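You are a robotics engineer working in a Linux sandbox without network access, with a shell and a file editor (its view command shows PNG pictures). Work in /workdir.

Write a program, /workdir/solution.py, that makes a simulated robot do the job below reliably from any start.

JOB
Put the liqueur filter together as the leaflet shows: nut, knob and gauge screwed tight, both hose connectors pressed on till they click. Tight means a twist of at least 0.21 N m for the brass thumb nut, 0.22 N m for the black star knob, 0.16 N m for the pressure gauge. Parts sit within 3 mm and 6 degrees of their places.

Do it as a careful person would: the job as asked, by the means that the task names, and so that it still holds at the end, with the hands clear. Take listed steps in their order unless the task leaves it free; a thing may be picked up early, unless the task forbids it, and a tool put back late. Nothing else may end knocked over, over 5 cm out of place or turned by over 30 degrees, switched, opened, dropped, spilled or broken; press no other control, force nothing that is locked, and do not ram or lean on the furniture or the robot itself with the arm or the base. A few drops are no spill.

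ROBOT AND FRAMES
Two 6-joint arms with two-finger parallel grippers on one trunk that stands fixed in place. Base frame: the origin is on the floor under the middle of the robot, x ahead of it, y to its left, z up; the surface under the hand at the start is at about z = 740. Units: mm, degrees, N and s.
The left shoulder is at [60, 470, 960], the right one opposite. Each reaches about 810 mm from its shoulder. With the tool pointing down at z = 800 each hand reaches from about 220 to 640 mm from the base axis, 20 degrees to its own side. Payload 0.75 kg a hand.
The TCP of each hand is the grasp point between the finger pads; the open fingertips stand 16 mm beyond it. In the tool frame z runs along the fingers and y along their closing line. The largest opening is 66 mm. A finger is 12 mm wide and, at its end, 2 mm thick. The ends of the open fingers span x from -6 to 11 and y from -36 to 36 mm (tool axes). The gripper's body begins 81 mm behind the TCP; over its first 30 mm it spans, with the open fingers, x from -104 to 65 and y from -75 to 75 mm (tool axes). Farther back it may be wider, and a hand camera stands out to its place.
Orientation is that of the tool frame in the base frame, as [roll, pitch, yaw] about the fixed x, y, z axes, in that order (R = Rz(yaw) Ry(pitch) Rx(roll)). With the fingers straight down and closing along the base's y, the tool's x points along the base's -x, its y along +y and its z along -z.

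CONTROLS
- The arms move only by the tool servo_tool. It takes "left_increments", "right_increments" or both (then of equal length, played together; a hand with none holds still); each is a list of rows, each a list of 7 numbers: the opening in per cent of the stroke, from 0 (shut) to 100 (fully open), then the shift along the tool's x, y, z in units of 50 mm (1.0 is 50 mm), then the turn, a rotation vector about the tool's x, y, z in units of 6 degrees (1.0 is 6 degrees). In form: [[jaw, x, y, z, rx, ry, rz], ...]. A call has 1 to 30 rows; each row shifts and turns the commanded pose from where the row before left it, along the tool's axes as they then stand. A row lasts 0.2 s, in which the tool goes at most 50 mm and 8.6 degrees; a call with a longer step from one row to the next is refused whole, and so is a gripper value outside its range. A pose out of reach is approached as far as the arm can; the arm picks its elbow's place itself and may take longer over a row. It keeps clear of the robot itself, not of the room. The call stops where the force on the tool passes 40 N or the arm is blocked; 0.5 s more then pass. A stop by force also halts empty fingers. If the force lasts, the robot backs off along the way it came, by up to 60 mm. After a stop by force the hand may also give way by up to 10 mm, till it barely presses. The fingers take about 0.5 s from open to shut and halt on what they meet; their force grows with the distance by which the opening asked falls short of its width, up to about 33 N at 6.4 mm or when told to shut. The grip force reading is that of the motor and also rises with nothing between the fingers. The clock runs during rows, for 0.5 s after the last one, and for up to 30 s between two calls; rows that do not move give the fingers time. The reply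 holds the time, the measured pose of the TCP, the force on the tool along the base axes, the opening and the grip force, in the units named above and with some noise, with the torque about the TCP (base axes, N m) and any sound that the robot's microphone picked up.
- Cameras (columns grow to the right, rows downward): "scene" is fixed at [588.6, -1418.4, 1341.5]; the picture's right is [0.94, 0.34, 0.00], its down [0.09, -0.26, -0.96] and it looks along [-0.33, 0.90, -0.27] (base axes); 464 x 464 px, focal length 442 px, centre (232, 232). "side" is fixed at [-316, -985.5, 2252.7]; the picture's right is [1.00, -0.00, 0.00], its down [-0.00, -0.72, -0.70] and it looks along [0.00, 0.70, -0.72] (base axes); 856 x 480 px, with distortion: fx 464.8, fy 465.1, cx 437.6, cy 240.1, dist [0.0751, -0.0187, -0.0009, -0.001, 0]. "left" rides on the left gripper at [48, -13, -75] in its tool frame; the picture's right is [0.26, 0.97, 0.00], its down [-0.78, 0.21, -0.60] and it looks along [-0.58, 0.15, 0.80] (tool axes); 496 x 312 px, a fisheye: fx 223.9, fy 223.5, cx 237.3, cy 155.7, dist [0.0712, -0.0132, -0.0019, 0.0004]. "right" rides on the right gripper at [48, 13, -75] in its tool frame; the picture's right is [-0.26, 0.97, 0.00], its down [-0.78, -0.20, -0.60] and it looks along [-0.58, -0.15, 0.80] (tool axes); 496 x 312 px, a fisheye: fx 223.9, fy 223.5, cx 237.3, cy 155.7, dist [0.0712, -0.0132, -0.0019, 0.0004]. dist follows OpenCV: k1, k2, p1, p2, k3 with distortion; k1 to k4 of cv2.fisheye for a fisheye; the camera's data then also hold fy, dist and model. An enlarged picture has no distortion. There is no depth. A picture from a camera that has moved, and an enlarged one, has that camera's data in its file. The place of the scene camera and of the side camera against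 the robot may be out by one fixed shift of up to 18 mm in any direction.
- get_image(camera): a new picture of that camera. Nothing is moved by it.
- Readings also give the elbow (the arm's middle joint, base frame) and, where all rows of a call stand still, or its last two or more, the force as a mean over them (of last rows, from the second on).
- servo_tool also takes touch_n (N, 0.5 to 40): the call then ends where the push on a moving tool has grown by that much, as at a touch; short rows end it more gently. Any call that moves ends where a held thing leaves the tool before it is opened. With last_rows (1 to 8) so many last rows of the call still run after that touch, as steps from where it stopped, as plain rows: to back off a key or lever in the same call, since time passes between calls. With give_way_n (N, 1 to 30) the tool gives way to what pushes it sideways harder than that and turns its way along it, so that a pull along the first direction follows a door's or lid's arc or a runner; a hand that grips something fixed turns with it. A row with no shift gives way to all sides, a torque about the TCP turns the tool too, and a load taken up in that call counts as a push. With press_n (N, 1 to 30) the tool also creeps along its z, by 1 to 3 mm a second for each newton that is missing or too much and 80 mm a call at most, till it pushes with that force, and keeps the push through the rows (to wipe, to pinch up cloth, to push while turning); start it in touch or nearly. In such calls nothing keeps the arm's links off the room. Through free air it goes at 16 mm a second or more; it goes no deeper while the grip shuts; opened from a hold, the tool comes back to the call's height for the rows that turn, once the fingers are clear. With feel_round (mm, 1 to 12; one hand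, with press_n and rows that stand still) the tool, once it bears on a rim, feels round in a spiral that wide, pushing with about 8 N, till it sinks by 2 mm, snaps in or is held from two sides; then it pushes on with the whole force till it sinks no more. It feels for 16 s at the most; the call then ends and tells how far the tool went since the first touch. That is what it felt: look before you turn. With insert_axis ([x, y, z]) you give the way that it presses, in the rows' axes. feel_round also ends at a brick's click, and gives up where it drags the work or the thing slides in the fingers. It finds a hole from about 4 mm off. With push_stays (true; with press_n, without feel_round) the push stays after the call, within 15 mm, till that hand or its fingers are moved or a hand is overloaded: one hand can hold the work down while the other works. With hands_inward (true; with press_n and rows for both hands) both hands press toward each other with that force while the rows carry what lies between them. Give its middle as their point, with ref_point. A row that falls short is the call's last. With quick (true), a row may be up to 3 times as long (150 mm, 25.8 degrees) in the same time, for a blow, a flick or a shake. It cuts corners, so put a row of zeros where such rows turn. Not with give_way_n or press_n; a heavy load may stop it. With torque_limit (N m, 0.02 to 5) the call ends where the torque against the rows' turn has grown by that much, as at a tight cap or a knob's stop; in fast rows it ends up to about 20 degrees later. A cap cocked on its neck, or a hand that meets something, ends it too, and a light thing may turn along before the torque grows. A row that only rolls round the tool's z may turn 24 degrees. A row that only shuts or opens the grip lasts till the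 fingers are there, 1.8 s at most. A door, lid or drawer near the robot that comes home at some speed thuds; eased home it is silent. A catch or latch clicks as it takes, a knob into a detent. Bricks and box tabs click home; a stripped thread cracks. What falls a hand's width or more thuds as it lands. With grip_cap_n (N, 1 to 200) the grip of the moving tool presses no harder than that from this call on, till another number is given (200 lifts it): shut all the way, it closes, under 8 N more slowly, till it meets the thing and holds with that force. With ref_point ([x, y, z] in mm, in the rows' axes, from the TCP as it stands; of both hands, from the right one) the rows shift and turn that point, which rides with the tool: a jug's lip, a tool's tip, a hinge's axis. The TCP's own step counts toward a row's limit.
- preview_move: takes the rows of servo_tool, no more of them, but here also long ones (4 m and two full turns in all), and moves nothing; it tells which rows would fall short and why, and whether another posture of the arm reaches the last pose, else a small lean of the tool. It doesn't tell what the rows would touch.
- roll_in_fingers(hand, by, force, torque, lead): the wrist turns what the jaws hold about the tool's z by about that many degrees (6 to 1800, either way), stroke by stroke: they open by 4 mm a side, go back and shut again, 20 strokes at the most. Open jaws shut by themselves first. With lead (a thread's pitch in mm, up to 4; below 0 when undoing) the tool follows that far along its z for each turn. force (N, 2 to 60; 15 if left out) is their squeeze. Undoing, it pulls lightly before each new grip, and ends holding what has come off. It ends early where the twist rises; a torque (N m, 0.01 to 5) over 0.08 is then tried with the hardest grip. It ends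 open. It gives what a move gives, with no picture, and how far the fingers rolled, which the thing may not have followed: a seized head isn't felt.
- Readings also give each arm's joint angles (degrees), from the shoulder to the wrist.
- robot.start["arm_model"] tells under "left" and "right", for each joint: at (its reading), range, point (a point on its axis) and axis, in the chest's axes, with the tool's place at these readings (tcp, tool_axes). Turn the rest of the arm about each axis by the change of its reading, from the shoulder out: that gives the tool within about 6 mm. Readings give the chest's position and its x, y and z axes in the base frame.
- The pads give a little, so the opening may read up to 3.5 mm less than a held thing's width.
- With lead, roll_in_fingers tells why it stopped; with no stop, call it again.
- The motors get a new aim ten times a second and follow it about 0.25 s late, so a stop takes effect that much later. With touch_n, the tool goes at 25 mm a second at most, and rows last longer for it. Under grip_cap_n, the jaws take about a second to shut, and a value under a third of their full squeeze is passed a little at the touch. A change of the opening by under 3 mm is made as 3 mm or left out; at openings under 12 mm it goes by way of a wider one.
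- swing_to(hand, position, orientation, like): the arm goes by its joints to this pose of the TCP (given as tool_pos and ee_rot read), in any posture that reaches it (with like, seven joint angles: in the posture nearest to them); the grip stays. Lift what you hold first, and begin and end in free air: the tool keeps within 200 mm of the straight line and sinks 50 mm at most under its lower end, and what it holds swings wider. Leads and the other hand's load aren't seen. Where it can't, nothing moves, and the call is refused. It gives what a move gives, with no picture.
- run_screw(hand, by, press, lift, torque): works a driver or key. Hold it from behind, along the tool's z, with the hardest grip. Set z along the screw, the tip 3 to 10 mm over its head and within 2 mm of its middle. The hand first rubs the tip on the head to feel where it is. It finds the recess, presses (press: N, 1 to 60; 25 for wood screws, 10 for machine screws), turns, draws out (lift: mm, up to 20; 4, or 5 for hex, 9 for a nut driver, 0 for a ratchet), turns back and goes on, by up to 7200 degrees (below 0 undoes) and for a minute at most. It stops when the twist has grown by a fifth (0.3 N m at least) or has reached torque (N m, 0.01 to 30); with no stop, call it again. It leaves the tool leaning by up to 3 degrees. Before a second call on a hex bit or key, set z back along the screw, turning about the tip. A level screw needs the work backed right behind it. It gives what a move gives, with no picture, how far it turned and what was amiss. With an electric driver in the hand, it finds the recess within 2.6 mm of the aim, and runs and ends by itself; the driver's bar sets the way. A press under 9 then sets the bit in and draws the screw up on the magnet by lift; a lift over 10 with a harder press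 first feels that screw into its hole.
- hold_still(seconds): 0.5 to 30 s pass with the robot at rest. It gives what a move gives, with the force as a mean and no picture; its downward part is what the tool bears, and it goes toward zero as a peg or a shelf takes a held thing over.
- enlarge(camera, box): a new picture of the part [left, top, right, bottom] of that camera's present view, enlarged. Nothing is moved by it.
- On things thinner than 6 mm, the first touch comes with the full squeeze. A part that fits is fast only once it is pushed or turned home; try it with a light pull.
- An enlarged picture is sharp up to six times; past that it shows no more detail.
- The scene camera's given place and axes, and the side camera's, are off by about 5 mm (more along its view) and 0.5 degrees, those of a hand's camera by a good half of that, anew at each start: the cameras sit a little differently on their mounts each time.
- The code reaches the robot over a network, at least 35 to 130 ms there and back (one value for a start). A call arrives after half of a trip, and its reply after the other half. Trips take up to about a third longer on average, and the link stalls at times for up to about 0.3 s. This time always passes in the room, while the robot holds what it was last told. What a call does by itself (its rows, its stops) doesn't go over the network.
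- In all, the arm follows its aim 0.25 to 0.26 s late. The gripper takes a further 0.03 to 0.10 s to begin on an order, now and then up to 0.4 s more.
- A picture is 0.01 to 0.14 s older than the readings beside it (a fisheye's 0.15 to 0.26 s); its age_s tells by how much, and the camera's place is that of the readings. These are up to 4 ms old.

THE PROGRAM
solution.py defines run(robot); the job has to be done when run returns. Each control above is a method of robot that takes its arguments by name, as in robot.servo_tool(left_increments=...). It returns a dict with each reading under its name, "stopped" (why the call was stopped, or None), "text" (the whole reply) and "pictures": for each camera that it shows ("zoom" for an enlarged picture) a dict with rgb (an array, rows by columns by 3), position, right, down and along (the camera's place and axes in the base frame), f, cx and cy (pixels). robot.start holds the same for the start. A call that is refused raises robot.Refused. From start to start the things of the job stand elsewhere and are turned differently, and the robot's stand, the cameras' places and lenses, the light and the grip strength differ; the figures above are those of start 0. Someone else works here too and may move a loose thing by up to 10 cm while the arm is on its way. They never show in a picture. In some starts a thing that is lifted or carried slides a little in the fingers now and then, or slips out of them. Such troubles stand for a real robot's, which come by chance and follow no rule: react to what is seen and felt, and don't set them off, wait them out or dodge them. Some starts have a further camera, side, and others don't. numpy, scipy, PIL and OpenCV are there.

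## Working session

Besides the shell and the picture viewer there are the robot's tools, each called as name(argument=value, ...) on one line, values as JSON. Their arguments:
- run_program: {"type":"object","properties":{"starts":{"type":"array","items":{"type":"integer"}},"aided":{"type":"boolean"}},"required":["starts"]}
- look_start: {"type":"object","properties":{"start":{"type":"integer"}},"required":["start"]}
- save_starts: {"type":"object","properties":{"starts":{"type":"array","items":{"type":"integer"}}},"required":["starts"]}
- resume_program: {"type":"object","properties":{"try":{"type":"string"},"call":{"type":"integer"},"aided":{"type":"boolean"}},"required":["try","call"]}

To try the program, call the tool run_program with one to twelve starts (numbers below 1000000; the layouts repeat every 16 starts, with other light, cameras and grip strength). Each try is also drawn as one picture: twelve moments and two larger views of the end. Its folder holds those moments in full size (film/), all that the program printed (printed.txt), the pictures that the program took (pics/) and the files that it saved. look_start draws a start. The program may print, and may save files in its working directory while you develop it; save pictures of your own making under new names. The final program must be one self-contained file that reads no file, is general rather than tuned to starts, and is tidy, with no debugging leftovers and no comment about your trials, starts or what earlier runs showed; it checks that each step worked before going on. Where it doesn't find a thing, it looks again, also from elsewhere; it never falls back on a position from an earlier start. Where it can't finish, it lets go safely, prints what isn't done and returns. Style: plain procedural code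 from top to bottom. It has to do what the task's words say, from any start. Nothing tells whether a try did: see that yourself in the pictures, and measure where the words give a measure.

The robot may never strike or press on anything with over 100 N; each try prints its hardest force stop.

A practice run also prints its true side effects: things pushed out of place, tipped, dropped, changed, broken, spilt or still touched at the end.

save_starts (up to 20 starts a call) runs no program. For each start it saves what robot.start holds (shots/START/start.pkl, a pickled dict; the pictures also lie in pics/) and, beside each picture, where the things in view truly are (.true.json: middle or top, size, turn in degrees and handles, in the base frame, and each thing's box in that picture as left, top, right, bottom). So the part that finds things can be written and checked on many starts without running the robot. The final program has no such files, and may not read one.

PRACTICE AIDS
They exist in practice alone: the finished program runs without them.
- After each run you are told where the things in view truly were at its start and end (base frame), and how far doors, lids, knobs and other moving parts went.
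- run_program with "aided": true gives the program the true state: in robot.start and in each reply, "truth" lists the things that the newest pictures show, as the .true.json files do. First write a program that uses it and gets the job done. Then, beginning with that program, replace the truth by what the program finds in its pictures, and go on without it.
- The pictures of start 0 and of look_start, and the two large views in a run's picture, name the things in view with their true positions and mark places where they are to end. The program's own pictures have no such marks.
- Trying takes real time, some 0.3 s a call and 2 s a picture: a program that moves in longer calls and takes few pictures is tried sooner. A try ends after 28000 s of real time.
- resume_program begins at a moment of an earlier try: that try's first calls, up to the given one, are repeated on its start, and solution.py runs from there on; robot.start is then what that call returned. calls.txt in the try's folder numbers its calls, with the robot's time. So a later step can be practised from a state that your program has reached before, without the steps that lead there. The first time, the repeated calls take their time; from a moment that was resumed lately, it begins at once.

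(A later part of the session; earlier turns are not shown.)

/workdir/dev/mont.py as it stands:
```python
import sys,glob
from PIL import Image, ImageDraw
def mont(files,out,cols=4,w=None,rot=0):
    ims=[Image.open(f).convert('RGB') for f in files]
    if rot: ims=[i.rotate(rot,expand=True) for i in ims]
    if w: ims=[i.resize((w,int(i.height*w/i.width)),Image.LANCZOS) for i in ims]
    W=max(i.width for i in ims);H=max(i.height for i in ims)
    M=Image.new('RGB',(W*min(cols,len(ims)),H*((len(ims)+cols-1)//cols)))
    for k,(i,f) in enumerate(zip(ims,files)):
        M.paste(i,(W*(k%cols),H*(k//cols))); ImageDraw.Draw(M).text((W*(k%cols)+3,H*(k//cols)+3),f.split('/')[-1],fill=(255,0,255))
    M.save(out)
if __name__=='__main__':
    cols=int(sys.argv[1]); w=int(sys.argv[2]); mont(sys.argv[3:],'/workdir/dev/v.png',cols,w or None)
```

View /workdir/runs/028_start32/film.png

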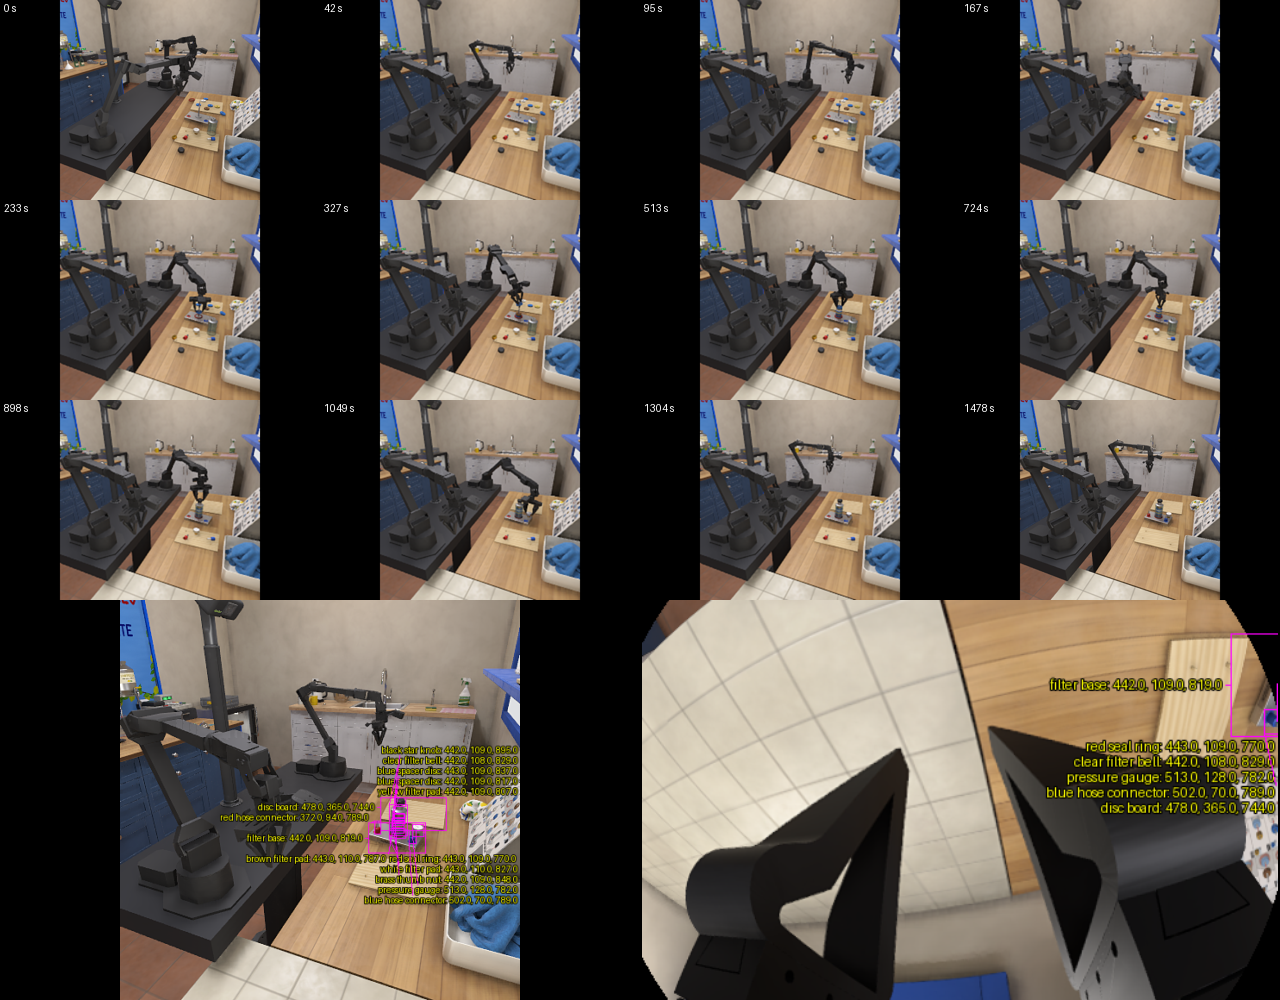

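```bash
cd /workdir/runs/028_start32 && stat -c '%y %n' state_* | cut -c12-19,36- | sort; stat -c '%y %n' o*pin.jpg o*base.jpg o*look.jpg | cut -c12-19,36- | sort | tr '\n' ' '; echo; sed -n '1,95p' log.txt | cut -c1-170
```

```text
10:24:32 state_9.pkl
10:29:16 state_on9.pkl
10:29:23 state_10.pkl
10:31:20 state_on10.pkl
10:43:40 state_11.pkl
10:44:29 state_on11.pkl
11:05:31 state_12.pkl
11:08:13 state_on12.pkl
11:10:13 state_13.pkl
11:13:23 state_on13.pkl
11:16:00 state_14.pkl
10:12:14 o0397_base.jpg 10:12:16 o0399_pin.jpg 10:24:30 o0478_base.jpg 10:24:31 o0479_pin.jpg 10:24:38 o0482_look.jpg 10:24:41 o0484_look.jpg 10:25:02 o0493_base.jpg 10:29:22 o0515_base.jpg 10:29:23 o0516_pin.jpg 10:29:31 o0520_look.jpg 10:29:33 o0522_look.jpg 10:29:53 o0531_base.jpg 10:31:28 o0545_base.jpg 10:31:30 o0547_pin.jpg 10:43:39 o0614_base.jpg 10:43:40 o0615_pin.jpg 10:43:45 o0618_look.jpg 10:43:47 o0620_look.jpg 10:44:04 o0629_base.jpg 10:44:32 o0640_base.jpg 10:44:33 o0642_pin.jpg 11:05:30 o0817_base.jpg 11:05:30 o0818_pin.jpg 11:06:06 o0822_look.jpg 11:06:07 o0824_look.jpg 11:06:28 o0835_base.jpg 11:08:20 o0848_base.jpg 11:08:21 o0850_pin.jpg 11:10:12 o0865_base.jpg 11:10:13 o0866_pin.jpg 11:10:22 o0871_look.jpg 11:10:24 o0873_look.jpg 11:10:28 o0876_look.jpg 11:10:30 o0878_look.jpg 11:10:48 o0886_base.jpg 11:13:30 o0902_base.jpg 11:13:32 o0904_pin.jpg 11:15:59 o0924_base.jpg 11:15:59 o0925_pin.jpg 
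TURN left 0 159.0 495.0
  395 569s r travel<park<take_turn r22 T[ -47.7 -630.9  268.9] F[ 0.  1. -1.] Tz-0.07 w40.5  
  396 573s l travel<reach_round<screw r19 T[ -3.9  -3.3 187.5] F[-4.  3. -1.] Tz-0.01 w47.5  
BASE (array([448.6, 113.2, 739.9]), np.float64(-10.3), array([-0.,  0.])) ([442.0, 110.0, 819.0], -10.0)
  398 575s l glide<reach_round<screw r5 T[  1.9  -0.5 150. ] F[ 1. -1.  1.] Tz-0.03 w47.5  
PIN brass thumb nut m0.59 s0.80 (array([0.4, 0.4, 3.7]), np.float64(0.4)) err[ 7.1  3.5 -1.8] tilt 0.4/0 true on base [  0.   0. 114.]
  400 577s l glide<reach_round<screw r7 T[  0.7  -0.2 123.9] F[ 0. -0.  1.] Tz-0.01 w47.5  
  401 580s l turn<screw<fit_in r11 T[ -0.    0.3 121.7] F[1. 0. 0.] Tz0.05 w47.5  
  402 581s l settle<screw<fit_in r3 T[ -0.1   0.4 121.9] F[ 3. -2. -1.] Tz-0.03 w47.5  
  403 582s l settle<screw<fit_in r3 T[  0.2   0.6 124.1] F[ 1. -1. -1.] Tz-0.04 w47.5  
  404 584s l set_jaw<screw<fit_in r3 T[  0.1   0.4 124.1] F[ 1. -2. -0.] Tz-0.03 w30.9  
  405 585s l creep<screw<fit_in r3 T[  0.1   0.3 124.1] F[-0. -0.  0.] Tz-0.02 w30.9  
  406 593s l turn<screw<fit_in r28 T[  0.    0.6 123.5] F[-2.  1. -1.] Tz-0.11 w30.9  
TWIST 0.09
  407 594s l set_jaw<screw<fit_in r3 T[  0.4   0.8 123.5] F[ 0. -0. -2.] Tz-0.04 w40.7  
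  408 595s l creep<screw<fit_in r3 T[  0.6   0.7 125.2] F[-1.  1. -1.] Tz0.01 w40.7  
  409 599s l turn<screw<fit_in r16 T[  1.2   0.2 125.5] F[ 1. -2. -1.] Tz0.05 w40.7  
  410 601s l set_jaw<screw<fit_in r3 T[  1.   -0.3 125.6] F[ 0.  0. -0.] Tz0.07 w31.1  
  411 602s l creep<screw<fit_in r3 T[  1.   -0.3 125.6] F[-1. -2.  1.] Tz0.06 w31.1  
  412 611s l turn<screw<fit_in r28 T[  1.    0.1 125.1] F[ 1. -1.  1.] Tz-0.07 w31.1  
TWIST 0.06
  413 613s l set_jaw<screw<fit_in r3 T[  1.1   0.3 125.1] F[ 0. -1. -0.] Tz-0.06 w40.9  
  414 614s l creep<screw<fit_in r3 T[  0.2   0.9 126.1] F[-1.  1. -2.] Tz-0.02 w40.9  
  415 618s l turn<screw<fit_in r16 T[  1.7   0.3 127.5] F[ 0. -0. -1.] Tz0.02 w40.9  
  416 619s l settle<screw<fit_in r3 T[  1.3  -0.2 125.3] F[ 1. -1.  1.] Tz-0.08 w40.9  
  417 620s l settle<screw<fit_in r2 T[  0.2   0.7 124. ] F[ 0. -1.  1.] Tz-0.01 w40.9  
  418 621s l set_jaw<screw<fit_in r3 T[  0.    0.5 124. ] F[ 0. -0.  1.] Tz0.00 w31.1  
  419 622s l creep<screw<fit_in r3 T[  0.    0.5 124. ] F[ 1. -1.  2.] Tz-0.01 w31.1  
  420 629s l turn<screw<fit_in r28 T[ -0.2   0.8 123.1] F[-2.  1.  2.] Tz-0.10 w31.1  
TWIST 0.08
  421 630s l set_jaw<screw<fit_in r3 T[ -0.2   1.3 121.8] F[-0.  0.  1.] Tz-0.08 w40.9  
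  422 631s l creep<screw<fit_in r3 T[ -0.4   1.5 121.8] F[-1.  1.  1.] Tz-0.04 w40.9  
  423 635s l turn<screw<fit_in r16 T[ -0.6   2.3 121.9] F[ 1. -1.  0.] Tz0.06 w40.9  
  424 636s l settle<screw<fit_in r3 T[ -0.2   1.6 122.6] F[-0.  1. -1.] Tz-0.03 w40.9  
  425 637s l settle<screw<fit_in r2 T[  2.5  -0.7 123.5] F[ 2. -2. -1.] Tz-0.07 w40.9  
  426 638s l settle<screw<fit_in r2 T[ -0.7   0.3 123.6] F[-1.  2. -1.] Tz-0.04 w40.9  
  427 639s l settle<screw<fit_in r2 T[  1.5  -0.6 124.4] F[ 0. -1. -1.] Tz-0.02 w40.9  
  428 640s l settle<screw<fit_in r2 T[  0.5   0.4 124.1] F[ 0.  0. -2.] Tz-0.03 w40.9  
  429 642s l set_jaw<screw<fit_in r3 T[  0.2   0.1 124.1] F[ 1.  0. -0.] Tz-0.03 w30.7  
  430 643s l creep<screw<fit_in r3 T[  0.2   0.  124.1] F[ 1. -0. -0.] Tz-0.09 w30.7  
  431 649s l turn<screw<fit_in r28 T[  0.4   0.2 123.7] F[ 1.  2. -1.] Tz-0.10 w30.4  
TWIST 0.10
  432 650s l set_jaw<screw<fit_in r3 T[  0.3   0.  123.7] F[ 0. -0. -1.] Tz-0.05 w41.4  
  433 652s l creep<screw<fit_in r3 T[ -0.1   0.2 123.7] F[ 1.  1. -0.] Tz-0.07 w41.4  
  434 655s l turn<screw<fit_in r16 T[ -0.5  -0.6 124.8] F[ 2. -0. -0.] Tz0.04 w41.4  
  435 656s l settle<screw<fit_in r2 T[ -0.4  -0.6 124.8] F[-0.  1. -0.] Tz0.02 w41.4  
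  436 657s l settle<screw<fit_in r2 T[  0.8   0.1 124.9] F[ 1. -2. -1.] Tz-0.01 w41.4  
  437 659s l set_jaw<screw<fit_in r3 T[  0.4  -0.1 124.9] F[ 1. -1. -0.] Tz0.00 w30.0  
  438 660s l creep<screw<fit_in r3 T[  0.4  -0.1 124.9] F[ 1. -1.  0.] Tz0.07 w30.0  
  439 669s l turn<screw<fit_in r28 T[  0.6   0.3 124.2] F[ 1. -0. -0.] Tz-0.06 w30.0  
TWIST 0.06
  440 670s l set_jaw<screw<fit_in r3 T[  1.    0.1 124.2] F[ 1. -1. -1.] Tz-0.03 w41.2  
  441 672s l creep<screw<fit_in r3 T[  0.2   0.6 124.2] F[ 0.  0. -1.] Tz-0.06 w41.2  
  442 675s l turn<screw<fit_in r16 T[  1.7   0.1 125.8] F[ 3. -2.  0.] Tz0.03 w41.2  
  443 676s l settle<screw<fit_in r2 T[  0.7   0.3 125.8] F[ 1. -2. -0.] Tz-0.01 w41.2  
  444 678s l set_jaw<screw<fit_in r3 T[  0.3   0.2 125.8] F[ 1. -1. -0.] Tz0.05 w30.2  
  445 679s l creep<screw<fit_in r3 T[  0.3   0.2 125.8] F[ 0. -0. -0.] Tz0.07 w30.2  
  446 688s l turn<screw<fit_in r28 T[  0.3   0.3 125. ] F[-1.  1.  0.] Tz-0.10 w30.2  
TWIST 0.09
  447 689s l set_jaw<screw<fit_in r3 T[  0.6   0.7 125.1] F[-1.  1. -1.] Tz-0.02 w41.2  
  448 690s l creep<screw<fit_in r3 T[ -0.8   1.5 125.3] F[-3.  2. -1.] Tz-0.07 w41.2  
  449 694s l turn<screw<fit_in r16 T[  0.2   0.8 126.2] F[-0.  1. -0.] Tz0.02 w41.2  
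  450 695s l settle<screw<fit_in r3 T[  1.4  -1.4 125.7] F[ 2. -2.  0.] Tz-0.04 w41.2  
  451 696s l settle<screw<fit_in r2 T[ -0.2  -0.2 124.8] F[ 1. -2. -0.] Tz-0.04 w41.2  
  452 698s l set_jaw<screw<fit_in r3 T[ -0.7   1.2 124.5] F[-1. -0.  0.] Tz0.01 w30.4  
  453 699s l creep<screw<fit_in r3 T[ -0.7   1.1 124.5] F[-0.  1. -0.] Tz0.03 w30.4  
  454 704s l turn<screw<fit_in r28 T[  0.5   0.6 124.3] F[1. 0. 3.] Tz0.16 w30.2 row 13 (left hand): the torque grew by the amount asked; the commanded pose is now the me
  455 705s l turn<tighten<screw r1 T[  0.5   0.6 124.3] F[-0. -0.  1.] Tz-0.23 w30.2  
TWIST 0.23
  456 706s l turn<tighten<screw r1 T[  0.5   0.6 124.3] F[-1. -1. -0.] Tz-0.23 w30.2  
TWIST 0.22
  457 706s l turn<tighten<screw r1 T[  0.5   0.5 124.3] F[-0. -1. -0.] Tz-0.25 w30.2  
TWIST 0.25
  458 707s l turn<tighten<screw r1 T[  0.5   0.5 124.4] F[-1. -1. -0.] Tz-0.29 w30.2  
TWIST 0.29
  459 708s l turn<tighten<screw r1 T[  0.7   0.4 124.4] F[ 0. -1.  1.] Tz-0.35 w30.0  
TWIST 0.35
  460 709s l turn<tighten<screw r1 T[  0.7   0.3 124.4] F[-0. -1. -0.] Tz-0.39 w30.0  
TWIST 0.39
  461 709s l turn<tighten<screw r1 T[  0.7   0.3 124.5] F[-0. -1.  1.] Tz-0.42 w30.0  
TWIST 0.42
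TIGHT True 197 0.08
  462 711s l set_jaw<screw<fit_in r3 T[  1.    0.5 124.3] F[ 1. -1.  0.] Tz-0.01 w41.2  
  463 712s l creep<screw<fit_in r3 T[  0.5   0.8 124.3] F[ 0.  0. -0.] Tz-0.03 w41.2  
  464 713s l turn<screw<fit_in r5 T[ -0.1   1.  124.7] F[ 0. -0. -2.] Tz0.00 w41.2  
  465 715s l set_jaw<screw<fit_in r3 T[  0.1   0.9 124.8] F[-2.  1.  0.] Tz-0.11 w31.1  
  466 716s l creep<screw<fit_in r3 T[  0.1   0.9 124.8] F[-3.  2.  1.] Tz-0.07 w31.1  
  467 717s l turn<tighten<screw r1 T[  0.1   0.8 124.8] F[-3.  1.  2.] Tz-0.27 w30.9  
TWIST 0.26
  468 718s l turn<tighten<screw r1 T[  0.8   1.  125. ] F[-2.  1.  4.] Tz-0.08 w30.7  
TWIST 0.07
  469 718s l turn<tighten<screw r1 T[  1.1   1.3 125.1] F[-0.  0.  0.] Tz-0.16 w30.2  
TWIST 0.16
  470 719s l turn<tighten<screw r1 T[  0.9   1.4 124.9] F[-1.  0.  0.] Tz-0.19 w30.2  
TWIST 0.20
```

```bash
cd /workdir/runs/028_start32 && grep -v TWIST log.txt | sed -n '76,175p' | cut -c1-175
```

```text
  468 718s l turn<tighten<screw r1 T[  0.8   1.  125. ] F[-2.  1.  4.] Tz-0.08 w30.7  
  469 718s l turn<tighten<screw r1 T[  1.1   1.3 125.1] F[-0.  0.  0.] Tz-0.16 w30.2  
  470 719s l turn<tighten<screw r1 T[  0.9   1.4 124.9] F[-1.  0.  0.] Tz-0.19 w30.2  
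  471 720s l turn<tighten<screw r1 T[  1.    1.7 124.9] F[ 0. -0. -1.] Tz-0.37 w30.2  
  472 721s l turn<tighten<screw r1 T[  1.3   1.9 124.9] F[-1.  1. -1.] Tz-0.43 w30.2  
  473 722s l turn<tighten<screw r1 T[  1.2   1.8 124.9] F[-2.  1.  0.] Tz-0.43 w30.2  
TIGHT True 74 0.08
  474 723s l set_jaw<screw<fit_in r3 T[  1.5   2.2 125. ] F[-0.  0. -1.] Tz-0.03 w41.2  
  475 724s l creep<screw<fit_in r3 T[  1.5   2.3 125. ] F[ 2. -2. -1.] Tz-0.06 w41.2  
  476 726s l glide<screw<fit_in r6 T[  1.7   3.6 187.4] F[ 0.  0. -1.] Tz0.01 w41.2  
BASE (array([448.6, 113.1, 739.8]), np.float64(-10.2), array([0., 0.])) ([443.0, 110.0, 819.0], -10.0)
PIN brass thumb nut m0.56 s0.76 (array([ 0.1,  0.1, -2.1]), np.float64(1.3)) err[ 5.9  3.3 -1.6] tilt 1.3/0 true on base [  0.   0. 108.]
TRUE brass thumb nut [  0.    0.  101.5] tilt 0 yaw 161.0 base [443.0, 110.0, 819.0] -10.0
DONE 8 brass thumb nut 726
STATE 9 call 480
PLAN clear filter bell left lean 40.0 z105.5 open 48 cost 4.6 stop None
  481 732s l travel<close_in<take r23 T[  98.9 -104.7  173.8] F[-3.  3.  0.] Tz0.05 w48.3  
LOOK clear filter bell m0.32 s0.62 moved[ 0.1  2.3 -0.8] err[ 6.3  5.5 -0.1] tilt 0.8/0 true on base [ 135.4 -134.5   64. ]
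  483 734s l glide<close_in<take r6 T[ 120.5 -120.3  138.3] F[-4.  4.  0.] Tz-0.03 w48.3  
LOOK clear filter bell m0.28 s0.58 moved[ 0.2 -0.1 -0. ] err[ 6.4  5.3 -0.1] tilt 0.9/0 true on base [ 135.4 -134.5   64. ]
  485 736s l glide<close_in<take r6 T[ 131.2 -126.4  123.5] F[-5.  5.  0.] Tz0.02 w48.3  
  486 738s l settle<close_in<take r2 T[ 131.1 -128.   124.4] F[-4.  5.  1.] Tz0.01 w48.3  
  487 739s l set_jaw<take<deliver r4 T[ 131.  -128.1  124.4] F[-4.  4.  0.] Tz0.05 w27.1  
  488 741s l glide<take<deliver r8 P[ 134.3 -132.7   11.7] F[ 2. -2. -3.] Tz-0.00 w27.1  
  489 743s l glide<rise<lift_clear r6 P[ 128.7 -133.3   43.7] F[ 0.  0. -3.] Tz-0.05 w27.1  
HAND True m0.21 s0.47 G[34.5  0.2 50.6] ax[-0.63 -0.   -0.78] err[ 7.6  5.1 -1.2] tilt 1.0/2 true on base [ 128.5 -135.7  100. ]
  492 747s l travel<hover<set_on r13 P[ -99.4 -176.2  174.8] F[ 0. -1. -0.] Tz0.08 w27.1  
BASE (array([449.3, 113.8, 740.7]), np.float64(-10.2), array([ 0., -0.])) ([443.0, 110.0, 819.0], -10.0)
  494 749s l travel<hover<set_on r9 P[ -3.1   4.8 171.9] F[ 3. -3. -1.] Tz0.04 w27.1  
HAND True m0.25 s0.57 G[34.6  0.4 50.8] ax[-0.63 -0.01 -0.78] err[ 7.4  4.7 -0.8] tilt 0.4/2 true on base [ -3.8   4.4 228. ]
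  496 754s l glide<lower<slide_down r18 P[  0.4  -3.5 129.1] F[ 1. -0. -0.] Tz-0.01 w27.1  
  497 755s l glide<line_up<put_on r3 P[  0.1  -3.4 121.4] F[ 0. -0. -1.] Tz-0.02 w27.1  
  498 756s l settle<line_up<put_on r2 P[  2.1  -0.6 121.3] F[ 1. -1. -1.] Tz-0.02 w27.1  
  499 757s l settle<line_up<put_on r2 P[ -0.5  -1.5 119.8] F[ 1. -0.  0.] Tz-0.05 w27.1  
  500 758s l settle<line_up<put_on r2 P[  0.2   0.8 119.5] F[-0.  1. -1.] Tz-0.03 w27.1  
  501 759s l settle<line_up<put_on r2 P[  0.6  -0.4 119.4] F[ 1. -1. -0.] Tz0.04 w27.1  
  502 762s l glide<lower<slide_down r16 P[ 1.9  1.1 71.8] F[ 0. -1. -0.] Tz0.06 w27.1  
  503 764s l glide<line_up<thread_on r3 P[ 0.8  0.1 65.1] F[ 0. -0. -0.] Tz0.01 w27.1  
  504 765s l creep<thread_on<put_on r10 P[-0.3  0.8 61.6] F[-0.  0. -1.] Tz-0.01 w27.1 row 6 (left hand): the force on the tool changed by as much as was asked; the commanded 
  505 784s l feel_for_hole<thread_on<put_on r3 P[-1.5  0.2 32.4] F[-1.  2.  7.] Tz-0.01 w26.9  {'the left tool went since the first touch': [0.4, -0.3, -1.1]}
  506 786s l bear<relax<feel_for_hole r5 P[-2.1  0.4 32.3] F[-18.  12.   8.] Tz-0.08 w26.9  
  507 788s l bear<relax<feel_for_hole r6 P[-1.9  0.5 32.7] F[-5.  1.  5.] Tz-0.01 w26.9  
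  508 790s l bear<relax<feel_for_hole r5 P[-2.4  0.9 32.9] F[-1.  0.  1.] Tz0.03 w26.9  
  509 791s l glide<lower<slide_down r4 P[-1.   0.4 32.6] F[-2. -1.  1.] Tz0.11 w26.9  
PUT True 31.9 drop 0
TRUE clear filter bell [ 0.2 -1.  34.5] tilt 1 yaw 115.0 base [443.0, 110.0, 819.0] -10.0
  511 792s l set_jaw<let_go<set_on r3 T[ -4.4   0.2 149.4] F[ 1. -2. -1.] Tz0.04 w37.8  
  512 795s l glide<rise<let_go r9 T[ -4.7   3.3 288. ] F[ 0. -1. -1.] Tz-0.04 w37.8  
STATE on9 call 512
  513 799s l travel<look_down_on<sightings_of r12 T[  5.   15.5 228.4] F[-4.  3. -1.] Tz0.02 w37.8  
  514 800s l set_jaw<look_down_on<sightings_of r3 T[  5.1  15.5 228.3] F[-4.  3. -1.] Tz0.04 w65.7  
BASE (array([448.2, 113.3, 739.8]), np.float64(-10.2), array([-0.,  0.])) ([443.0, 110.0, 819.0], -10.0)
PIN clear filter bell m0.29 s0.52 (array([ 0.1, -1.3,  0.6]), np.float64(0.6)) err[6.3 3.6 0.1] tilt 0.6/0 true on base [-0.8 -1.2 90. ]
TRUE clear filter bell [-0.8 -1.2 34.5] tilt 0 yaw 115.0 base [443.0, 110.0, 819.0] -10.0
DONE 9 clear filter bell 800
STATE 10 call 517
PLAN black star knob right lean 40.0 z15.0 open 55.5 cost 4.6 stop None
  518 804s l travel<park<take_turn r12 T[-226.   350.8  270. ] F[ 2. -1.  1.] Tz-0.03 w65.7  
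  519 810s r travel<close_in<take r25 T[  76.  -407.1   69.1] F[-4. -1.  1.] Tz0.03 w55.4  
LOOK black star knob m0.51 s0.84 moved[ 0.8 -0.2  0.3] err[6.8 2.9 0.9] tilt 0.3/0 true on base [  39.3 -384.    10. ]
  521 811s r glide<close_in<take r5 T[  58.3 -389.    40.1] F[-3. -1.  1.] Tz0.03 w55.4  
LOOK black star knob m0.48 s0.79 moved[-0.   0.2  0.1] err[6.7 3.  1. ] tilt 0.3/0 true on base [  39.3 -384.    10. ]
  523 814s r glide<close_in<take r7 T[  49.  -387.8   26.9] F[ 0. -0.  1.] Tz0.02 w55.4  
  524 815s r settle<close_in<take r3 T[  48.1 -386.5   25.7] F[ 1. -0.  0.] Tz0.03 w55.4  
  525 816s r set_jaw<take<deliver r4 T[  47.8 -386.6   24.9] F[ 1. -1.  3.] Tz-0.03 w37.0  
  526 818s r glide<take<deliver r7 P[  40.6 -382.4   11.1] F[ 3.  1. -2.] Tz-0.03 w37.0  
  527 820s r glide<rise<lift_clear r6 P[  39.2 -382.9   54.8] F[ 3.  1. -2.] Tz-0.06 w37.0  
HAND True m0.33 s0.91 G[ 3.8 -0.3 14.2] ax[-0.64 -0.   -0.77] err[7.2 3.8 0.8] tilt 0.3/0 true on base [  36.2 -383.5   65. ]
  530 826s r travel<hover<set_on r22 P[-103.   -44.1  167.2] F[-1. -4. -0.] Tz-0.01 w37.0  
BASE (array([448.6, 112.7, 740.2]), np.float64(-10.2), array([0., 0.])) ([443.0, 110.0, 819.0], -10.0)
  532 827s r travel<hover<set_on r6 P[  0.9  -2.4 169.7] F[-3. -5. -1.] Tz0.02 w37.0  
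HAND True m0.29 s0.89 G[ 3.9 -0.3 14.2] ax[-0.64 -0.   -0.77] err[ 6.   4.1 -0.8] tilt 0.3/0 true on base [  0.7  -3.9 181. ]
  534 829s r glide<line_up<thread_on r4 P[  0.4   1.9 161.4] F[-3. -6. -1.] Tz0.00 w37.0  
  535 830s r settle<line_up<thread_on r2 P[  0.    1.4 161. ] F[-3. -5. -0.] Tz0.06 w37.0  
  536 831s r settle<line_up<thread_on r2 P[ -0.1   1.4 160.6] F[-2. -3. -0.] Tz0.03 w37.0  
  537 832s r settle<line_up<thread_on r2 P[ -0.    0.4 160.4] F[-4. -6. -0.] Tz0.07 w37.0  
  538 835s r creep<thread_on<put_on r10 P[  2.    2.9 157.1] F[-1. -2.  3.] Tz0.01 w37.0  
  539 843s r feel_for_hole<thread_on<put_on r3 P[  1.8   4.6 151.9] F[-2. -3.  8.] Tz0.08 w37.0 row 3 (right hand): it sank and bears again, or is held from two sides; the com
PUT True 151.7 drop 3
TRUE black star knob [  0.6   2.1 153.5] tilt 13 yaw 176.0 base [443.0, 110.0, 819.0] -10.0
  541 844s r set_jaw<let_go<set_on r3 T[ -0.7   0.2 175.8] F[1. 2. 1.] Tz0.02 w47.9  
  542 846s r glide<rise<let_go r5 T[ -1.8  -1.  209.2] F[-0.  1. -1.] Tz-0.01 w47.9  
STATE on10 call 542
TURN left 0 159.0 495.0
  543 851s r travel<park<take_turn r21 T[ -41.6 -631.3  269.6] F[ 2. -0.  0.] Tz0.03 w47.9  
  544 854s l travel<reach_round<screw r16 T[  2.9  -7.7 234.8] F[-4.  3. -1.] Tz0.06 w52.7  
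BASE (array([448.5, 113.5, 741.1]), np.float64(-10.3), array([-0., -0.])) ([443.0, 110.0, 819.0], -10.0)
  546 856s l glide<reach_round<screw r5 T[ -1.2   2.8 192.8] F[ 4. -4.  0.] Tz-0.05 w52.7  
PIN black star knob m0.57 s0.80 (array([0.6, 0.7, 4.6]), np.float64(0.3)) err[ 6.3  4.1 -0.9] tilt 0.3/0 true on base [  0.   0. 161.]
  548 858s l glide<reach_round<screw r8 T[  1.2   1.8 173.5] F[ 1. -0.  2.] Tz0.01 w52.7  
  549 860s l turn<screw<fit_in r7 T[  1.3   2.3 171.4] F[ 2. -1.  0.] Tz0.04 w52.7  
  550 861s l settle<screw<fit_in r2 T[ -0.4   1.5 170.6] F[-2.  2. -0.] Tz0.01 w52.7  
  551 862s l settle<screw<fit_in r2 T[  0.8   0.1 170.3] F[ 2. -1.  1.] Tz-0.02 w52.7  
  552 864s l set_jaw<screw<fit_in r3 T[  0.7  -0.  170.3] F[ 1. -1.  2.] Tz0.01 w36.3  
  553 865s l creep<screw<fit_in r3 T[  0.8  -0.1 170.2] F[-0.  2.  8.] Tz0.06 w36.1  
  554 874s l turn<screw<fit_in r29 T[  1.    0.2 169.5] F[-1.  2.  0.] Tz-0.06 w36.1  
  555 875s l set_jaw<screw<fit_in r3 T[  1.2   0.1 169.4] F[-0.  0.  1.] Tz-0.00 w46.2  
  556 876s l creep<screw<fit_in r3 T[  1.    0.2 169.3] F[ 0. -1. -0.] Tz-0.03 w46.2  
  557 880s l turn<screw<fit_in r16 T[ -0.1   0.9 169.1] F[-1.  1. -1.] Tz0.06 w46.2  
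  558 882s l set_jaw<screw<fit_in r3 T[ -0.3   0.9 169.1] F[-1.  1.  0.] Tz0.01 w36.8  
```

```bash
cd /workdir/runs/028_start32 && awk '$1>=630 && $1<=660' log.txt | cut -c1-150; echo; awk '$1>=730 && $1<=816' log.txt | grep -E "turn<" | grep -v "r[0-9]* T.*w4[0-9]" | awk '{print $1,$2,$4,$5,$(NF-1),$NF}' | sed 's/turn<//; s/<screw//; s/<fit_in//' | cut -c1-60 | paste - - - 
```

```text
  630 1013s l travel<hover<set_on r5 P[66.1 27.  60.4] F[ 3. -1. -2.] Tz0.03 w38.2  
  632 1015s l glide<thread_on<put_on r5 P[66.3 32.8 47.4] F[ 0. -0. -0.] Tz-0.05 w38.2  
  633 1016s l glide<line_up<thread_on r3 P[66.7 32.6 40.4] F[ 1. -0.  0.] Tz-0.03 w38.2  
  634 1017s l settle<line_up<thread_on r2 P[65.4 31.6 38.5] F[-1. -1. -0.] Tz-0.03 w38.2  
  635 1019s l creep<thread_on<put_on r10 P[65.  31.6 29.2] F[ 0. -0.  2.] Tz-0.10 w38.2  
  637 1021s l set_jaw<let_go<set_on r3 T[65.1 34.7 62.3] F[ 0. -0.  1.] Tz-0.00 w48.3  
  638 1022s l glide<rise<let_go r5 T[63.1 35.5 98.7] F[-1.  0. -2.] Tz-0.00 w48.3  
  639 1025s l travel<reach_round<screw r9 T[ 72.4  42.9 129.3] F[-5.  3. -0.] Tz-0.04 w56.3  
  641 1027s l glide<reach_round<screw r6 T[68.5 34.9 87.3] F[ 1. -0.  1.] Tz-0.03 w56.3  
  643 1029s l glide<reach_round<screw r7 T[66.9 31.9 62.6] F[1. 0. 1.] Tz0.03 w56.3  
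  644 1030s l turn<screw<fit_in r2 T[66.1 32.7 59. ] F[ 7. -3. -1.] Tz0.05 w56.3  
  645 1031s l settle<screw<fit_in r3 T[66.6 33.6 58.9] F[ 5. -3. -1.] Tz0.04 w56.3  
  646 1032s l settle<screw<fit_in r3 T[65.  33.7 60.9] F[ 6. -3. -1.] Tz-0.05 w56.3  
  647 1033s l settle<screw<fit_in r2 T[65.  33.6 60.9] F[ 4. -1. -1.] Tz-0.03 w56.3  
  648 1034s l settle<screw<fit_in r2 T[65.5 33.  60.9] F[ 3. -2. -1.] Tz-0.03 w56.3  
  649 1036s l set_jaw<screw<fit_in r3 T[65.6 33.1 60.9] F[ 3. -2. -0.] Tz0.00 w38.4  
  650 1037s l creep<screw<fit_in r3 T[65.6 33.  60.9] F[ 2. -1.  1.] Tz-0.01 w38.4  
  651 1043s l turn<screw<fit_in r16 T[66.3 32.  60.9] F[-2.  2. -1.] Tz-0.06 w38.4  
  652 1044s l set_jaw<screw<fit_in r3 T[66.8 32.3 60.6] F[-3.  2. -0.] Tz-0.01 w49.4  
  653 1046s l creep<screw<fit_in r3 T[67.3 31.4 60.5] F[ 4. -4. -0.] Tz-0.00 w49.4  
  654 1049s l turn<screw<fit_in r13 T[66.9 33.  61.1] F[ 4. -3. -1.] Tz0.06 w49.4  
  655 1050s l set_jaw<screw<fit_in r3 T[65.9 33.  61.2] F[ 2. -1.  0.] Tz0.08 w38.2  
  656 1051s l creep<screw<fit_in r3 T[65.8 33.  61.1] F[ 4. -2.  2.] Tz0.06 w38.2  
  657 1058s l turn<screw<fit_in r16 T[66.8 31.6 61. ] F[-6.  4.  0.] Tz-0.06 w38.2  
  658 1059s l set_jaw<screw<fit_in r3 T[67.7 31.3 62.4] F[-6.  4.  0.] Tz-0.03 w49.4  
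  659 1060s l creep<screw<fit_in r3 T[66.2 31.3 62.5] F[-3.  2.  0.] Tz0.02 w49.4  
  660 1064s l turn<screw<fit_in r13 T[65.2 31.3 63.5] F[ 5. -3. -1.] Tz0.04 w49.4  

731 1153s screw r16 Tz-0.07 w38.0	738 1167s screw r16 Tz-0.06 w38.0	747 1182s screw r15 Tz-0.04 w38.0
756 1198s screw r15 Tz-0.05 w38.2	762 1210s screw r15 Tz-0.03 w38.0	768 1224s screw r15 Tz-0.06 w38.2
779 1243s screw r15 the mea	780 1244s tighten r1 Tz-0.16 w37.8	781 1245s tighten r1 Tz-0.18 w37.8
782 1246s tighten r1 Tz-0.21 w37.8	783 1246s tighten r1 Tz-0.18 w37.8	784 1247s tighten r1 Tz-0.25 w37.8
785 1248s tighten r1 Tz-0.26 w37.8	786 1249s tighten r1 Tz-0.24 w37.8	787 1250s tighten r1 Tz-0.29 w37.8
800 1265s tighten r1 Tz-0.31 w37.8	801 1266s tighten r1 Tz-0.29 w37.8	811 1277s tighten r1 Tz-0.29 w38.0
812 1278s tighten r1 Tz-0.32 w38.0		
```

```bash
cd /workdir/runs/028_start32 && sed -n '/DONE 11/,$p' log.txt | cut -c1-175
```

```text
DONE 11 pressure gauge 1282
STATE 12 call 819
PLAN red hose connector right lean 65.0 z14.0 open 29 cost 18.2 stop None
  820 1304s l travel<park<take_turn r21 T[-226.4  349.8  275. ] F[1. 0. 0.] Tz0.04 w49.1  
  821 1309s r travel<close_in<take r18 T[  21.2 -230.    99.4] F[-4. -4.  0.] Tz-0.02 w29.0  
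LOOK red hose connector m0.65 s0.85 moved[ 2.7  0.7 -1.4] err[ 8.   3.7 -1.4] tilt 91.7/90 true on base [  19.4 -265.7   20. ]
  823 1311s r glide<close_in<take r6 T[  26.4 -257.1   47.9] F[ 3.  4. -1.] Tz0.05 w29.0  
LOOK red hose connector m0.42 s0.70 moved[-1.1 -0.2  0.3] err[ 6.9  3.5 -1.1] tilt 92.3/90 true on base [  19.4 -265.7   20. ]
  825 1313s r glide<close_in<take r7 T[  21.3 -267.7   27.3] F[4. 5. 1.] Tz-0.04 w29.0  
  826 1314s r settle<close_in<take r3 T[  20.7 -267.5   27.6] F[-3. -4.  1.] Tz0.01 w28.8  
  827 1315s r settle<close_in<take r3 T[  21.2 -266.5   27. ] F[ 3.  3. -0.] Tz-0.04 w29.0  
  828 1316s r settle<close_in<take r3 T[  20.7 -267.5   27.5] F[ 2.  2. -2.] Tz-0.04 w29.0  
  829 1318s r set_jaw<take<deliver r4 T[  21.4 -267.4   27.9] F[ 3.  3. -0.] Tz-0.04 w20.6  
  830 1319s r glide<take<deliver r5 P[  18.2 -289.5   30.1] F[ 2.  3. -2.] Tz0.05 w20.6  
  831 1321s r glide<rise<lift_clear r6 P[  18.1 -290.6   72.1] F[ 0.  0. -2.] Tz0.01 w20.6  
HAND True m0.38 s0.80 G[-6.6 -0.4  6.7] ax[-0.89  0.   -0.46] err[ 7.2  4.5 -2. ] tilt 90.8/91 true on base [  19.  -268.8   73. ]
  834 1326s r travel<hover<set_on r20 P[-62.5 -57.   62.5] F[-3. -3.  1.] Tz-0.00 w20.6  
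BASE (array([448.9, 114. , 740.9]), np.float64(-9.9), array([ 0., -0.])) ([443.0, 110.0, 819.0], -10.0)
  836 1327s r travel<hover<set_on r3 P[-67.9 -28.9  58. ] F[-3. -3.  1.] Tz-0.02 w20.6  
HAND True m0.46 s0.69 G[-4.8 -0.2  8.4] ax[-0.94 -0.   -0.34] err[ 6.7  2.8 -0.9] tilt 7.7/4 true on base [-69.3 -27.4  79. ]
  838 1329s r glide<thread_on<put_on r4 P[-65.2 -26.3  48.3] F[-3. -3.  2.] Tz-0.02 w20.6  
  839 1330s r glide<line_up<thread_on r4 P[-65.2 -27.8  38.8] F[-1. -1.  2.] Tz0.06 w20.6  
  840 1331s r settle<line_up<thread_on r2 P[-65.4 -27.9  38.8] F[-3. -4.  2.] Tz-0.02 w20.6  
  841 1334s r creep<thread_on<put_on r10 P[-63.8 -24.5  38.4] F[-4. -5.  9.] Tz0.11 w20.6  
  842 1341s r feel_for_hole<thread_on<put_on r3 P[-64.9 -29.1  30.6] F[-1. -1.  9.] Tz-0.08 w20.6 row 3 (right hand): it sank and bears again, or is held from two sides; the c
PUT True 29.6 drop 0
TRUE red hose connector [-66.2 -27.9  31.5] tilt 1 yaw -72.0 base [443.0, 110.0, 819.0] -10.0
  844 1342s r set_jaw<let_go<set_on r3 T[-60.3 -38.5  50.8] F[ 0. -0.  0.] Tz0.04 w30.7  
  845 1344s r glide<rise<let_go r4 T[-60.7 -40.1  86.4] F[ 3.  4. -2.] Tz-0.03 w30.7  
STATE on12 call 845
  846 1349s r travel<park<take_turn r22 T[ -52.3 -632.5  272.3] F[ 1. -0. -0.] Tz-0.00 w30.7  
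  847 1353s l travel<reach_round<press_home r16 T[-73.2 -31.7 125. ] F[-2.  3.  0.] Tz0.00 w26.0  
BASE (array([448.3, 113.8, 740.8]), np.float64(-10.0), array([ 0., -0.])) ([443.0, 110.0, 819.0], -10.0)
  849 1354s l glide<reach_round<press_home r5 T[-70.  -27.5  96.6] F[ 0. -0.  1.] Tz-0.04 w26.0  
PIN red hose connector m0.23 s0.65 (array([ 0.1, -0. ,  5.6]), np.float64(1.2)) err[5.4 4.1 0.1] tilt 1.2/1 true on base [-66.2 -27.9  54. ]
  851 1356s l glide<reach_round<press_home r6 T[-67.4 -27.7  71.7] F[-2.  2.  1.] Tz0.03 w26.0  
  852 1357s l settle<press_home<fit_in r2 T[-66.6 -28.1  71. ] F[-1.  3.  1.] Tz0.01 w26.0  
  853 1359s l set_jaw<press_home<fit_in r4 T[-66.4 -28.4  71.1] F[-2.  2.  1.] Tz-0.02 w9.4  
  854 1360s l bear<press_home<fit_in r5 T[-66.3 -28.3  71.1] F[-2.  1.  5.] Tz0.03 w9.4  
  855 1362s l bear<press_home<fit_in r5 T[-66.2 -28.3  71.1] F[ 0. -1.  8.] Tz0.02 w9.4  
  856 1364s l bear<press_home<fit_in r5 T[-65.9 -28.   70.5] F[ 1.  1. 13.] Tz-0.02 w9.4  
  857 1365s l bear<press_home<fit_in r5 T[-66. -28.  70.] F[ 1. -2. 15.] Tz0.01 w9.4  
  858 1367s l bear<press_home<fit_in r5 T[-66.1 -28.2  69.5] F[ 1. -2. 18.] Tz0.00 w9.4  
  859 1368s l bear<press_home<fit_in r5 T[-66.4 -27.9  65.5] F[ 1. -2. 18.] Tz-0.02 w9.4  {'heard': 'snap'}
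  860 1371s l bear<relax<press_home r9 T[-66.3 -28.2  65.4] F[0. 2. 6.] Tz0.04 w9.4  
  861 1372s l bear<relax<press_home r5 T[-66.3 -28.2  65.4] F[-0.  0.  2.] Tz0.00 w9.4  
  862 1374s l set_jaw<press_home<fit_in r3 T[-66.3 -28.2  65.4] F[-0.  0.  0.] Tz0.00 w19.5  
  863 1376s l glide<press_home<fit_in r7 T[-77.7 -27.6 127.5] F[-0.  0. -2.] Tz-0.08 w19.5  
BASE (array([448.5, 114.1, 740.8]), np.float64(-9.9), array([ 0., -0.])) ([443.0, 110.0, 819.0], -10.0)
PIN red hose connector m0.17 s0.53 (array([-0.6, -0.1,  0.9]), np.float64(0.7)) err[4.9 4.  0.4] tilt 0.7/1 true on base [-66.2 -27.9  49. ]
TRUE red hose connector [-66.2 -27.9  26.5] tilt 1 yaw -73.0 base [443.0, 110.0, 819.0] -10.0
DONE 12 red hose connector 1376
STATE 13 call 867
PLAN blue hose connector right lean 55.0 z11.0 open 42 cost 7.9 stop None
  868 1380s l travel<park<take_turn r13 T[-223.2  351.3  270.3] F[ 1. -0.  1.] Tz-0.05 w19.5  
  870 1388s r travel<close_in<take r36 T[ 118.5 -221.4   79.2] F[-3. -3.  1.] Tz0.01 w41.6  
LOOK blue hose connector m0.52 s0.63 moved[-0.7  2.5 -3.2] err[ 7.   3.9 -2.5] tilt 96.7/90 true on base [ 152.7 -209.7   20. ]
  872 1390s r glide<close_in<take r6 T[ 144.3 -215.1   40.8] F[-2. -1.  2.] Tz-0.01 w41.6  
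LOOK blue hose connector m0.47 s0.62 moved[ 0.6 -0.4  0.6] err[ 7.6  3.5 -2. ] tilt 98.0/90 true on base [ 152.7 -209.7   20. ]
  874 1392s r glide<close_in<take r5 T[ 119.6 -232.    74.7] F[ 2.  2. -2.] Tz-0.01 w41.6  
PLAN blue hose connector right lean 65.0 z11.0 open 42 cost 9.9 stop None
  875 1394s r travel<close_in<take r5 T[ 126.1 -227.6   82. ] F[-3. -2.  1.] Tz0.03 w41.6  
LOOK blue hose connector m0.59 s0.70 moved[-0.8  0.1 -0.4] err[ 6.8  3.5 -2.4] tilt 95.2/90 true on base [ 152.7 -209.7   20. ]
  877 1396s r glide<close_in<take r6 T[ 148.9 -213.1   42.6] F[-3. -2.  1.] Tz0.01 w41.6  
LOOK blue hose connector m0.34 s0.61 moved[-0.   0.2  1.2] err[ 6.8  3.8 -1.2] tilt 95.1/90 true on base [ 152.7 -209.7   20. ]
  879 1398s r glide<close_in<take r6 T[ 156.5 -208.2   30. ] F[-3. -3.  1.] Tz-0.04 w41.6  
  880 1399s r set_jaw<take<deliver r4 T[ 157.  -207.9   30.1] F[-3. -2.  2.] Tz0.00 w20.6  
  881 1401s r glide<take<deliver r7 P[ 173.4 -198.2   31.2] F[ 4.  4. -2.] Tz0.02 w20.6  
  882 1403s r glide<rise<lift_clear r6 P[ 173.3 -199.    72.1] F[ 0.  1. -2.] Tz0.01 w20.6  
HAND True m0.36 s0.79 G[-9.5 -0.3  8. ] ax[-0.86  0.01 -0.51] err[ 5.2  4.1 -1.3] tilt 89.2/90 true on base [ 154.9 -210.3   71. ]
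  885 1409s r travel<hover<set_on r24 P[ 73.1 -56.8  59.3] F[-3. -3.  1.] Tz-0.03 w20.6  
BASE (array([448.8, 114.4, 741.3]), np.float64(-9.7), array([ 0.  , -0.01])) ([443.0, 110.0, 819.0], -10.0)
  887 1410s r travel<hover<set_on r3 P[ 62.2 -26.   59.6] F[-4. -3.  1.] Tz0.00 w20.6  
HAND True m0.29 s0.80 G[-9.4 -0.2  7.9] ax[-0.86  0.01 -0.51] err[6.6 4.1 0.1] tilt 0.2/1 true on base [ 61.4 -25.7  82. ]
  889 1412s r glide<thread_on<put_on r4 P[ 69.5 -30.5  50. ] F[-2. -2.  1.] Tz0.02 w20.6  
  890 1413s r glide<line_up<thread_on r4 P[ 69.6 -30.1  41.3] F[-3. -3.  2.] Tz-0.00 w20.6  
  891 1414s r settle<line_up<thread_on r3 P[ 65.7 -27.2  40.9] F[-2. -2.  1.] Tz0.02 w20.6  
  892 1415s r settle<line_up<thread_on r2 P[ 65.2 -27.8  39.2] F[-3. -3.  2.] Tz-0.01 w20.6  
  893 1416s r settle<line_up<thread_on r2 P[ 65.2 -27.8  39. ] F[-3. -3.  1.] Tz0.05 w20.6  
  894 1417s r settle<line_up<thread_on r2 P[ 66.  -28.2  38.4] F[-3. -4.  1.] Tz-0.02 w20.6  
  895 1419s r creep<thread_on<put_on r9 P[ 66.2 -27.9  35.3] F[-1. -1.  2.] Tz-0.04 w20.6 row 7 (right hand): the force on the tool changed by as much as was asked; the comman
  896 1430s r feel_for_hole<thread_on<put_on r3 P[ 66.1 -29.4  28.9] F[-1. -1.  8.] Tz0.03 w20.2 row 3 (right hand): it sank and bears again, or is held from two sides; the co
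PUT True 27.9 drop 0
TRUE blue hose connector [ 66.3 -26.8  29.5] tilt 2 yaw -97.0 base [442.0, 109.0, 819.0] -11.0
  898 1432s r set_jaw<let_go<set_on r3 T[ 65.1 -41.6  47. ] F[-0.  0. -0.] Tz-0.00 w31.3  
  899 1433s r glide<rise<let_go r4 T[ 62.5 -42.9  80.4] F[ 4.  3. -2.] Tz-0.04 w31.3  
STATE on13 call 899
  900 1438s r travel<park<take_turn r20 T[ -46.9 -637.3  270.5] F[2. 1. 0.] Tz-0.03 w31.3  
  901 1442s l travel<reach_round<press_home r18 T[ 82.1   3.8 115.3] F[-3.  2.  0.] Tz0.01 w26.5  
BASE (array([448. , 112.3, 739. ]), np.float64(-10.5), array([ 0., -0.])) ([442.0, 109.0, 819.0], -11.0)
  903 1444s l glide<reach_round<press_home r5 T[74.3 -7.8 86.3] F[ 7. -4. -1.] Tz-0.03 w26.5  
PIN blue hose connector m0.16 s0.30 (array([0.2, 1. , 9.3]), np.float64(0.1)) err[6.2 3.6 5.8] tilt 0.1/2 true on base [ 66.3 -26.8  52. ]
  905 1446s l glide<reach_round<press_home r7 T[ 69.3 -19.1  75.8] F[-1.  1.  1.] Tz0.05 w26.5  
  906 1447s l settle<press_home<fit_in r3 T[ 70.5 -19.2  73.2] F[-2.  1.  0.] Tz-0.00 w26.5  
  907 1448s l settle<press_home<fit_in r2 T[ 70.5 -19.3  73.2] F[-2.  1.  0.] Tz0.05 w26.5  
  908 1449s l settle<press_home<fit_in r2 T[ 68.2 -19.6  73.5] F[-6.  4.  1.] Tz0.02 w26.5  
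  909 1450s l settle<press_home<fit_in r2 T[ 70.1 -20.3  73.2] F[ 3. -2.  1.] Tz-0.02 w26.5  
  910 1451s l settle<press_home<fit_in r2 T[ 69.8 -20.2  73.2] F[ 1. -0.  1.] Tz-0.01 w26.5  
  911 1452s l set_jaw<press_home<fit_in r4 T[ 70.  -20.4  73.2] F[-1.  1.  1.] Tz0.05 w9.4  
  912 1454s l bear<press_home<fit_in r5 T[ 70.  -20.4  73.3] F[-4.  2.  3.] Tz0.06 w9.4  
  913 1456s l bear<press_home<fit_in r6 T[ 69.1 -20.1  73.1] F[ 0. -1.  9.] Tz0.04 w9.4  
  914 1458s l bear<press_home<fit_in r5 T[ 68.9 -20.   73. ] F[ 0.  0. 13.] Tz0.06 w9.4  
  915 1459s l bear<press_home<fit_in r5 T[ 68.8 -20.   73. ] F[ 2. -2. 16.] Tz-0.05 w9.4  
  916 1461s l bear<press_home<fit_in r5 T[ 68.5 -20.2  69.1] F[ 1. -1. 18.] Tz-0.05 w9.4  {'heard': 'snap'}
  917 1463s l bear<relax<press_home r11 T[ 68.6 -20.2  69. ] F[ 6. -2.  5.] Tz0.05 w9.4  
  918 1465s l bear<relax<press_home r7 T[ 68.9 -20.5  69. ] F[-8.  5. -3.] Tz0.04 w9.4  
  919 1467s l bear<relax<press_home r6 T[ 68.7 -20.4  69. ] F[ 4. -3.  0.] Tz-0.04 w9.4  
  920 1468s l bear<relax<press_home r4 T[ 68.9 -20.3  69. ] F[ 5. -2.  3.] Tz-0.03 w9.4  
  921 1470s l set_jaw<press_home<fit_in r3 T[ 69.4 -20.5  69. ] F[ 2. -1.  1.] Tz0.01 w19.5  
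  922 1472s l glide<press_home<fit_in r6 T[ 81.8   9.5 123.2] F[-0.  0. -1.] Tz0.00 w19.5  
BASE (array([448. , 112.4, 738.9]), np.float64(-10.6), array([ 0., -0.])) ([442.0, 109.0, 819.0], -11.0)
PIN blue hose connector m0.32 s0.64 (array([0.3, 0.1, 0. ]), np.float64(1.4)) err[ 6.2  3.3 -0.5] tilt 1.4/1 true on base [ 66.3 -26.8  49. ]
TRUE blue hose connector [ 66.3 -26.8  26.5] tilt 1 yaw -98.0 base [442.0, 109.0, 819.0] -11.0
DONE 13 blue hose connector 1472
STATE 14 call 926
  927 1473s l set_jaw<draw_back<free_hands r3 T[ 81.8   9.6 123. ] F[ 0.  0. -1.] Tz-0.06 w28.6  
  928 1474s l glide<draw_back<free_hands r3 T[ 85.4  17.7 131.1] F[-2.  1. -1.] Tz0.03 w28.6  
  929 1478s l travel<park<stand_clear r15 T[-231.5  352.7  272.2] F[2. 0. 2.] Tz-0.10 w28.6  
END 1478.0
```

```bash
cd /workdir/runs/028_start32 && python3 ../../dev/mont.py 4 380 o0850_pin.jpg o0866_pin.jpg o0904_pin.jpg o0925_pin.jpg o0516_pin.jpg o0615_pin.jpg o0642_pin.jpg o0818_pin.jpg; ls -la ../../dev/v.png v.png 2>/dev/null
```

```text
-rw-r--r-- 1 agent agent 1329939 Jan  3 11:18 ../../dev/v.png
```

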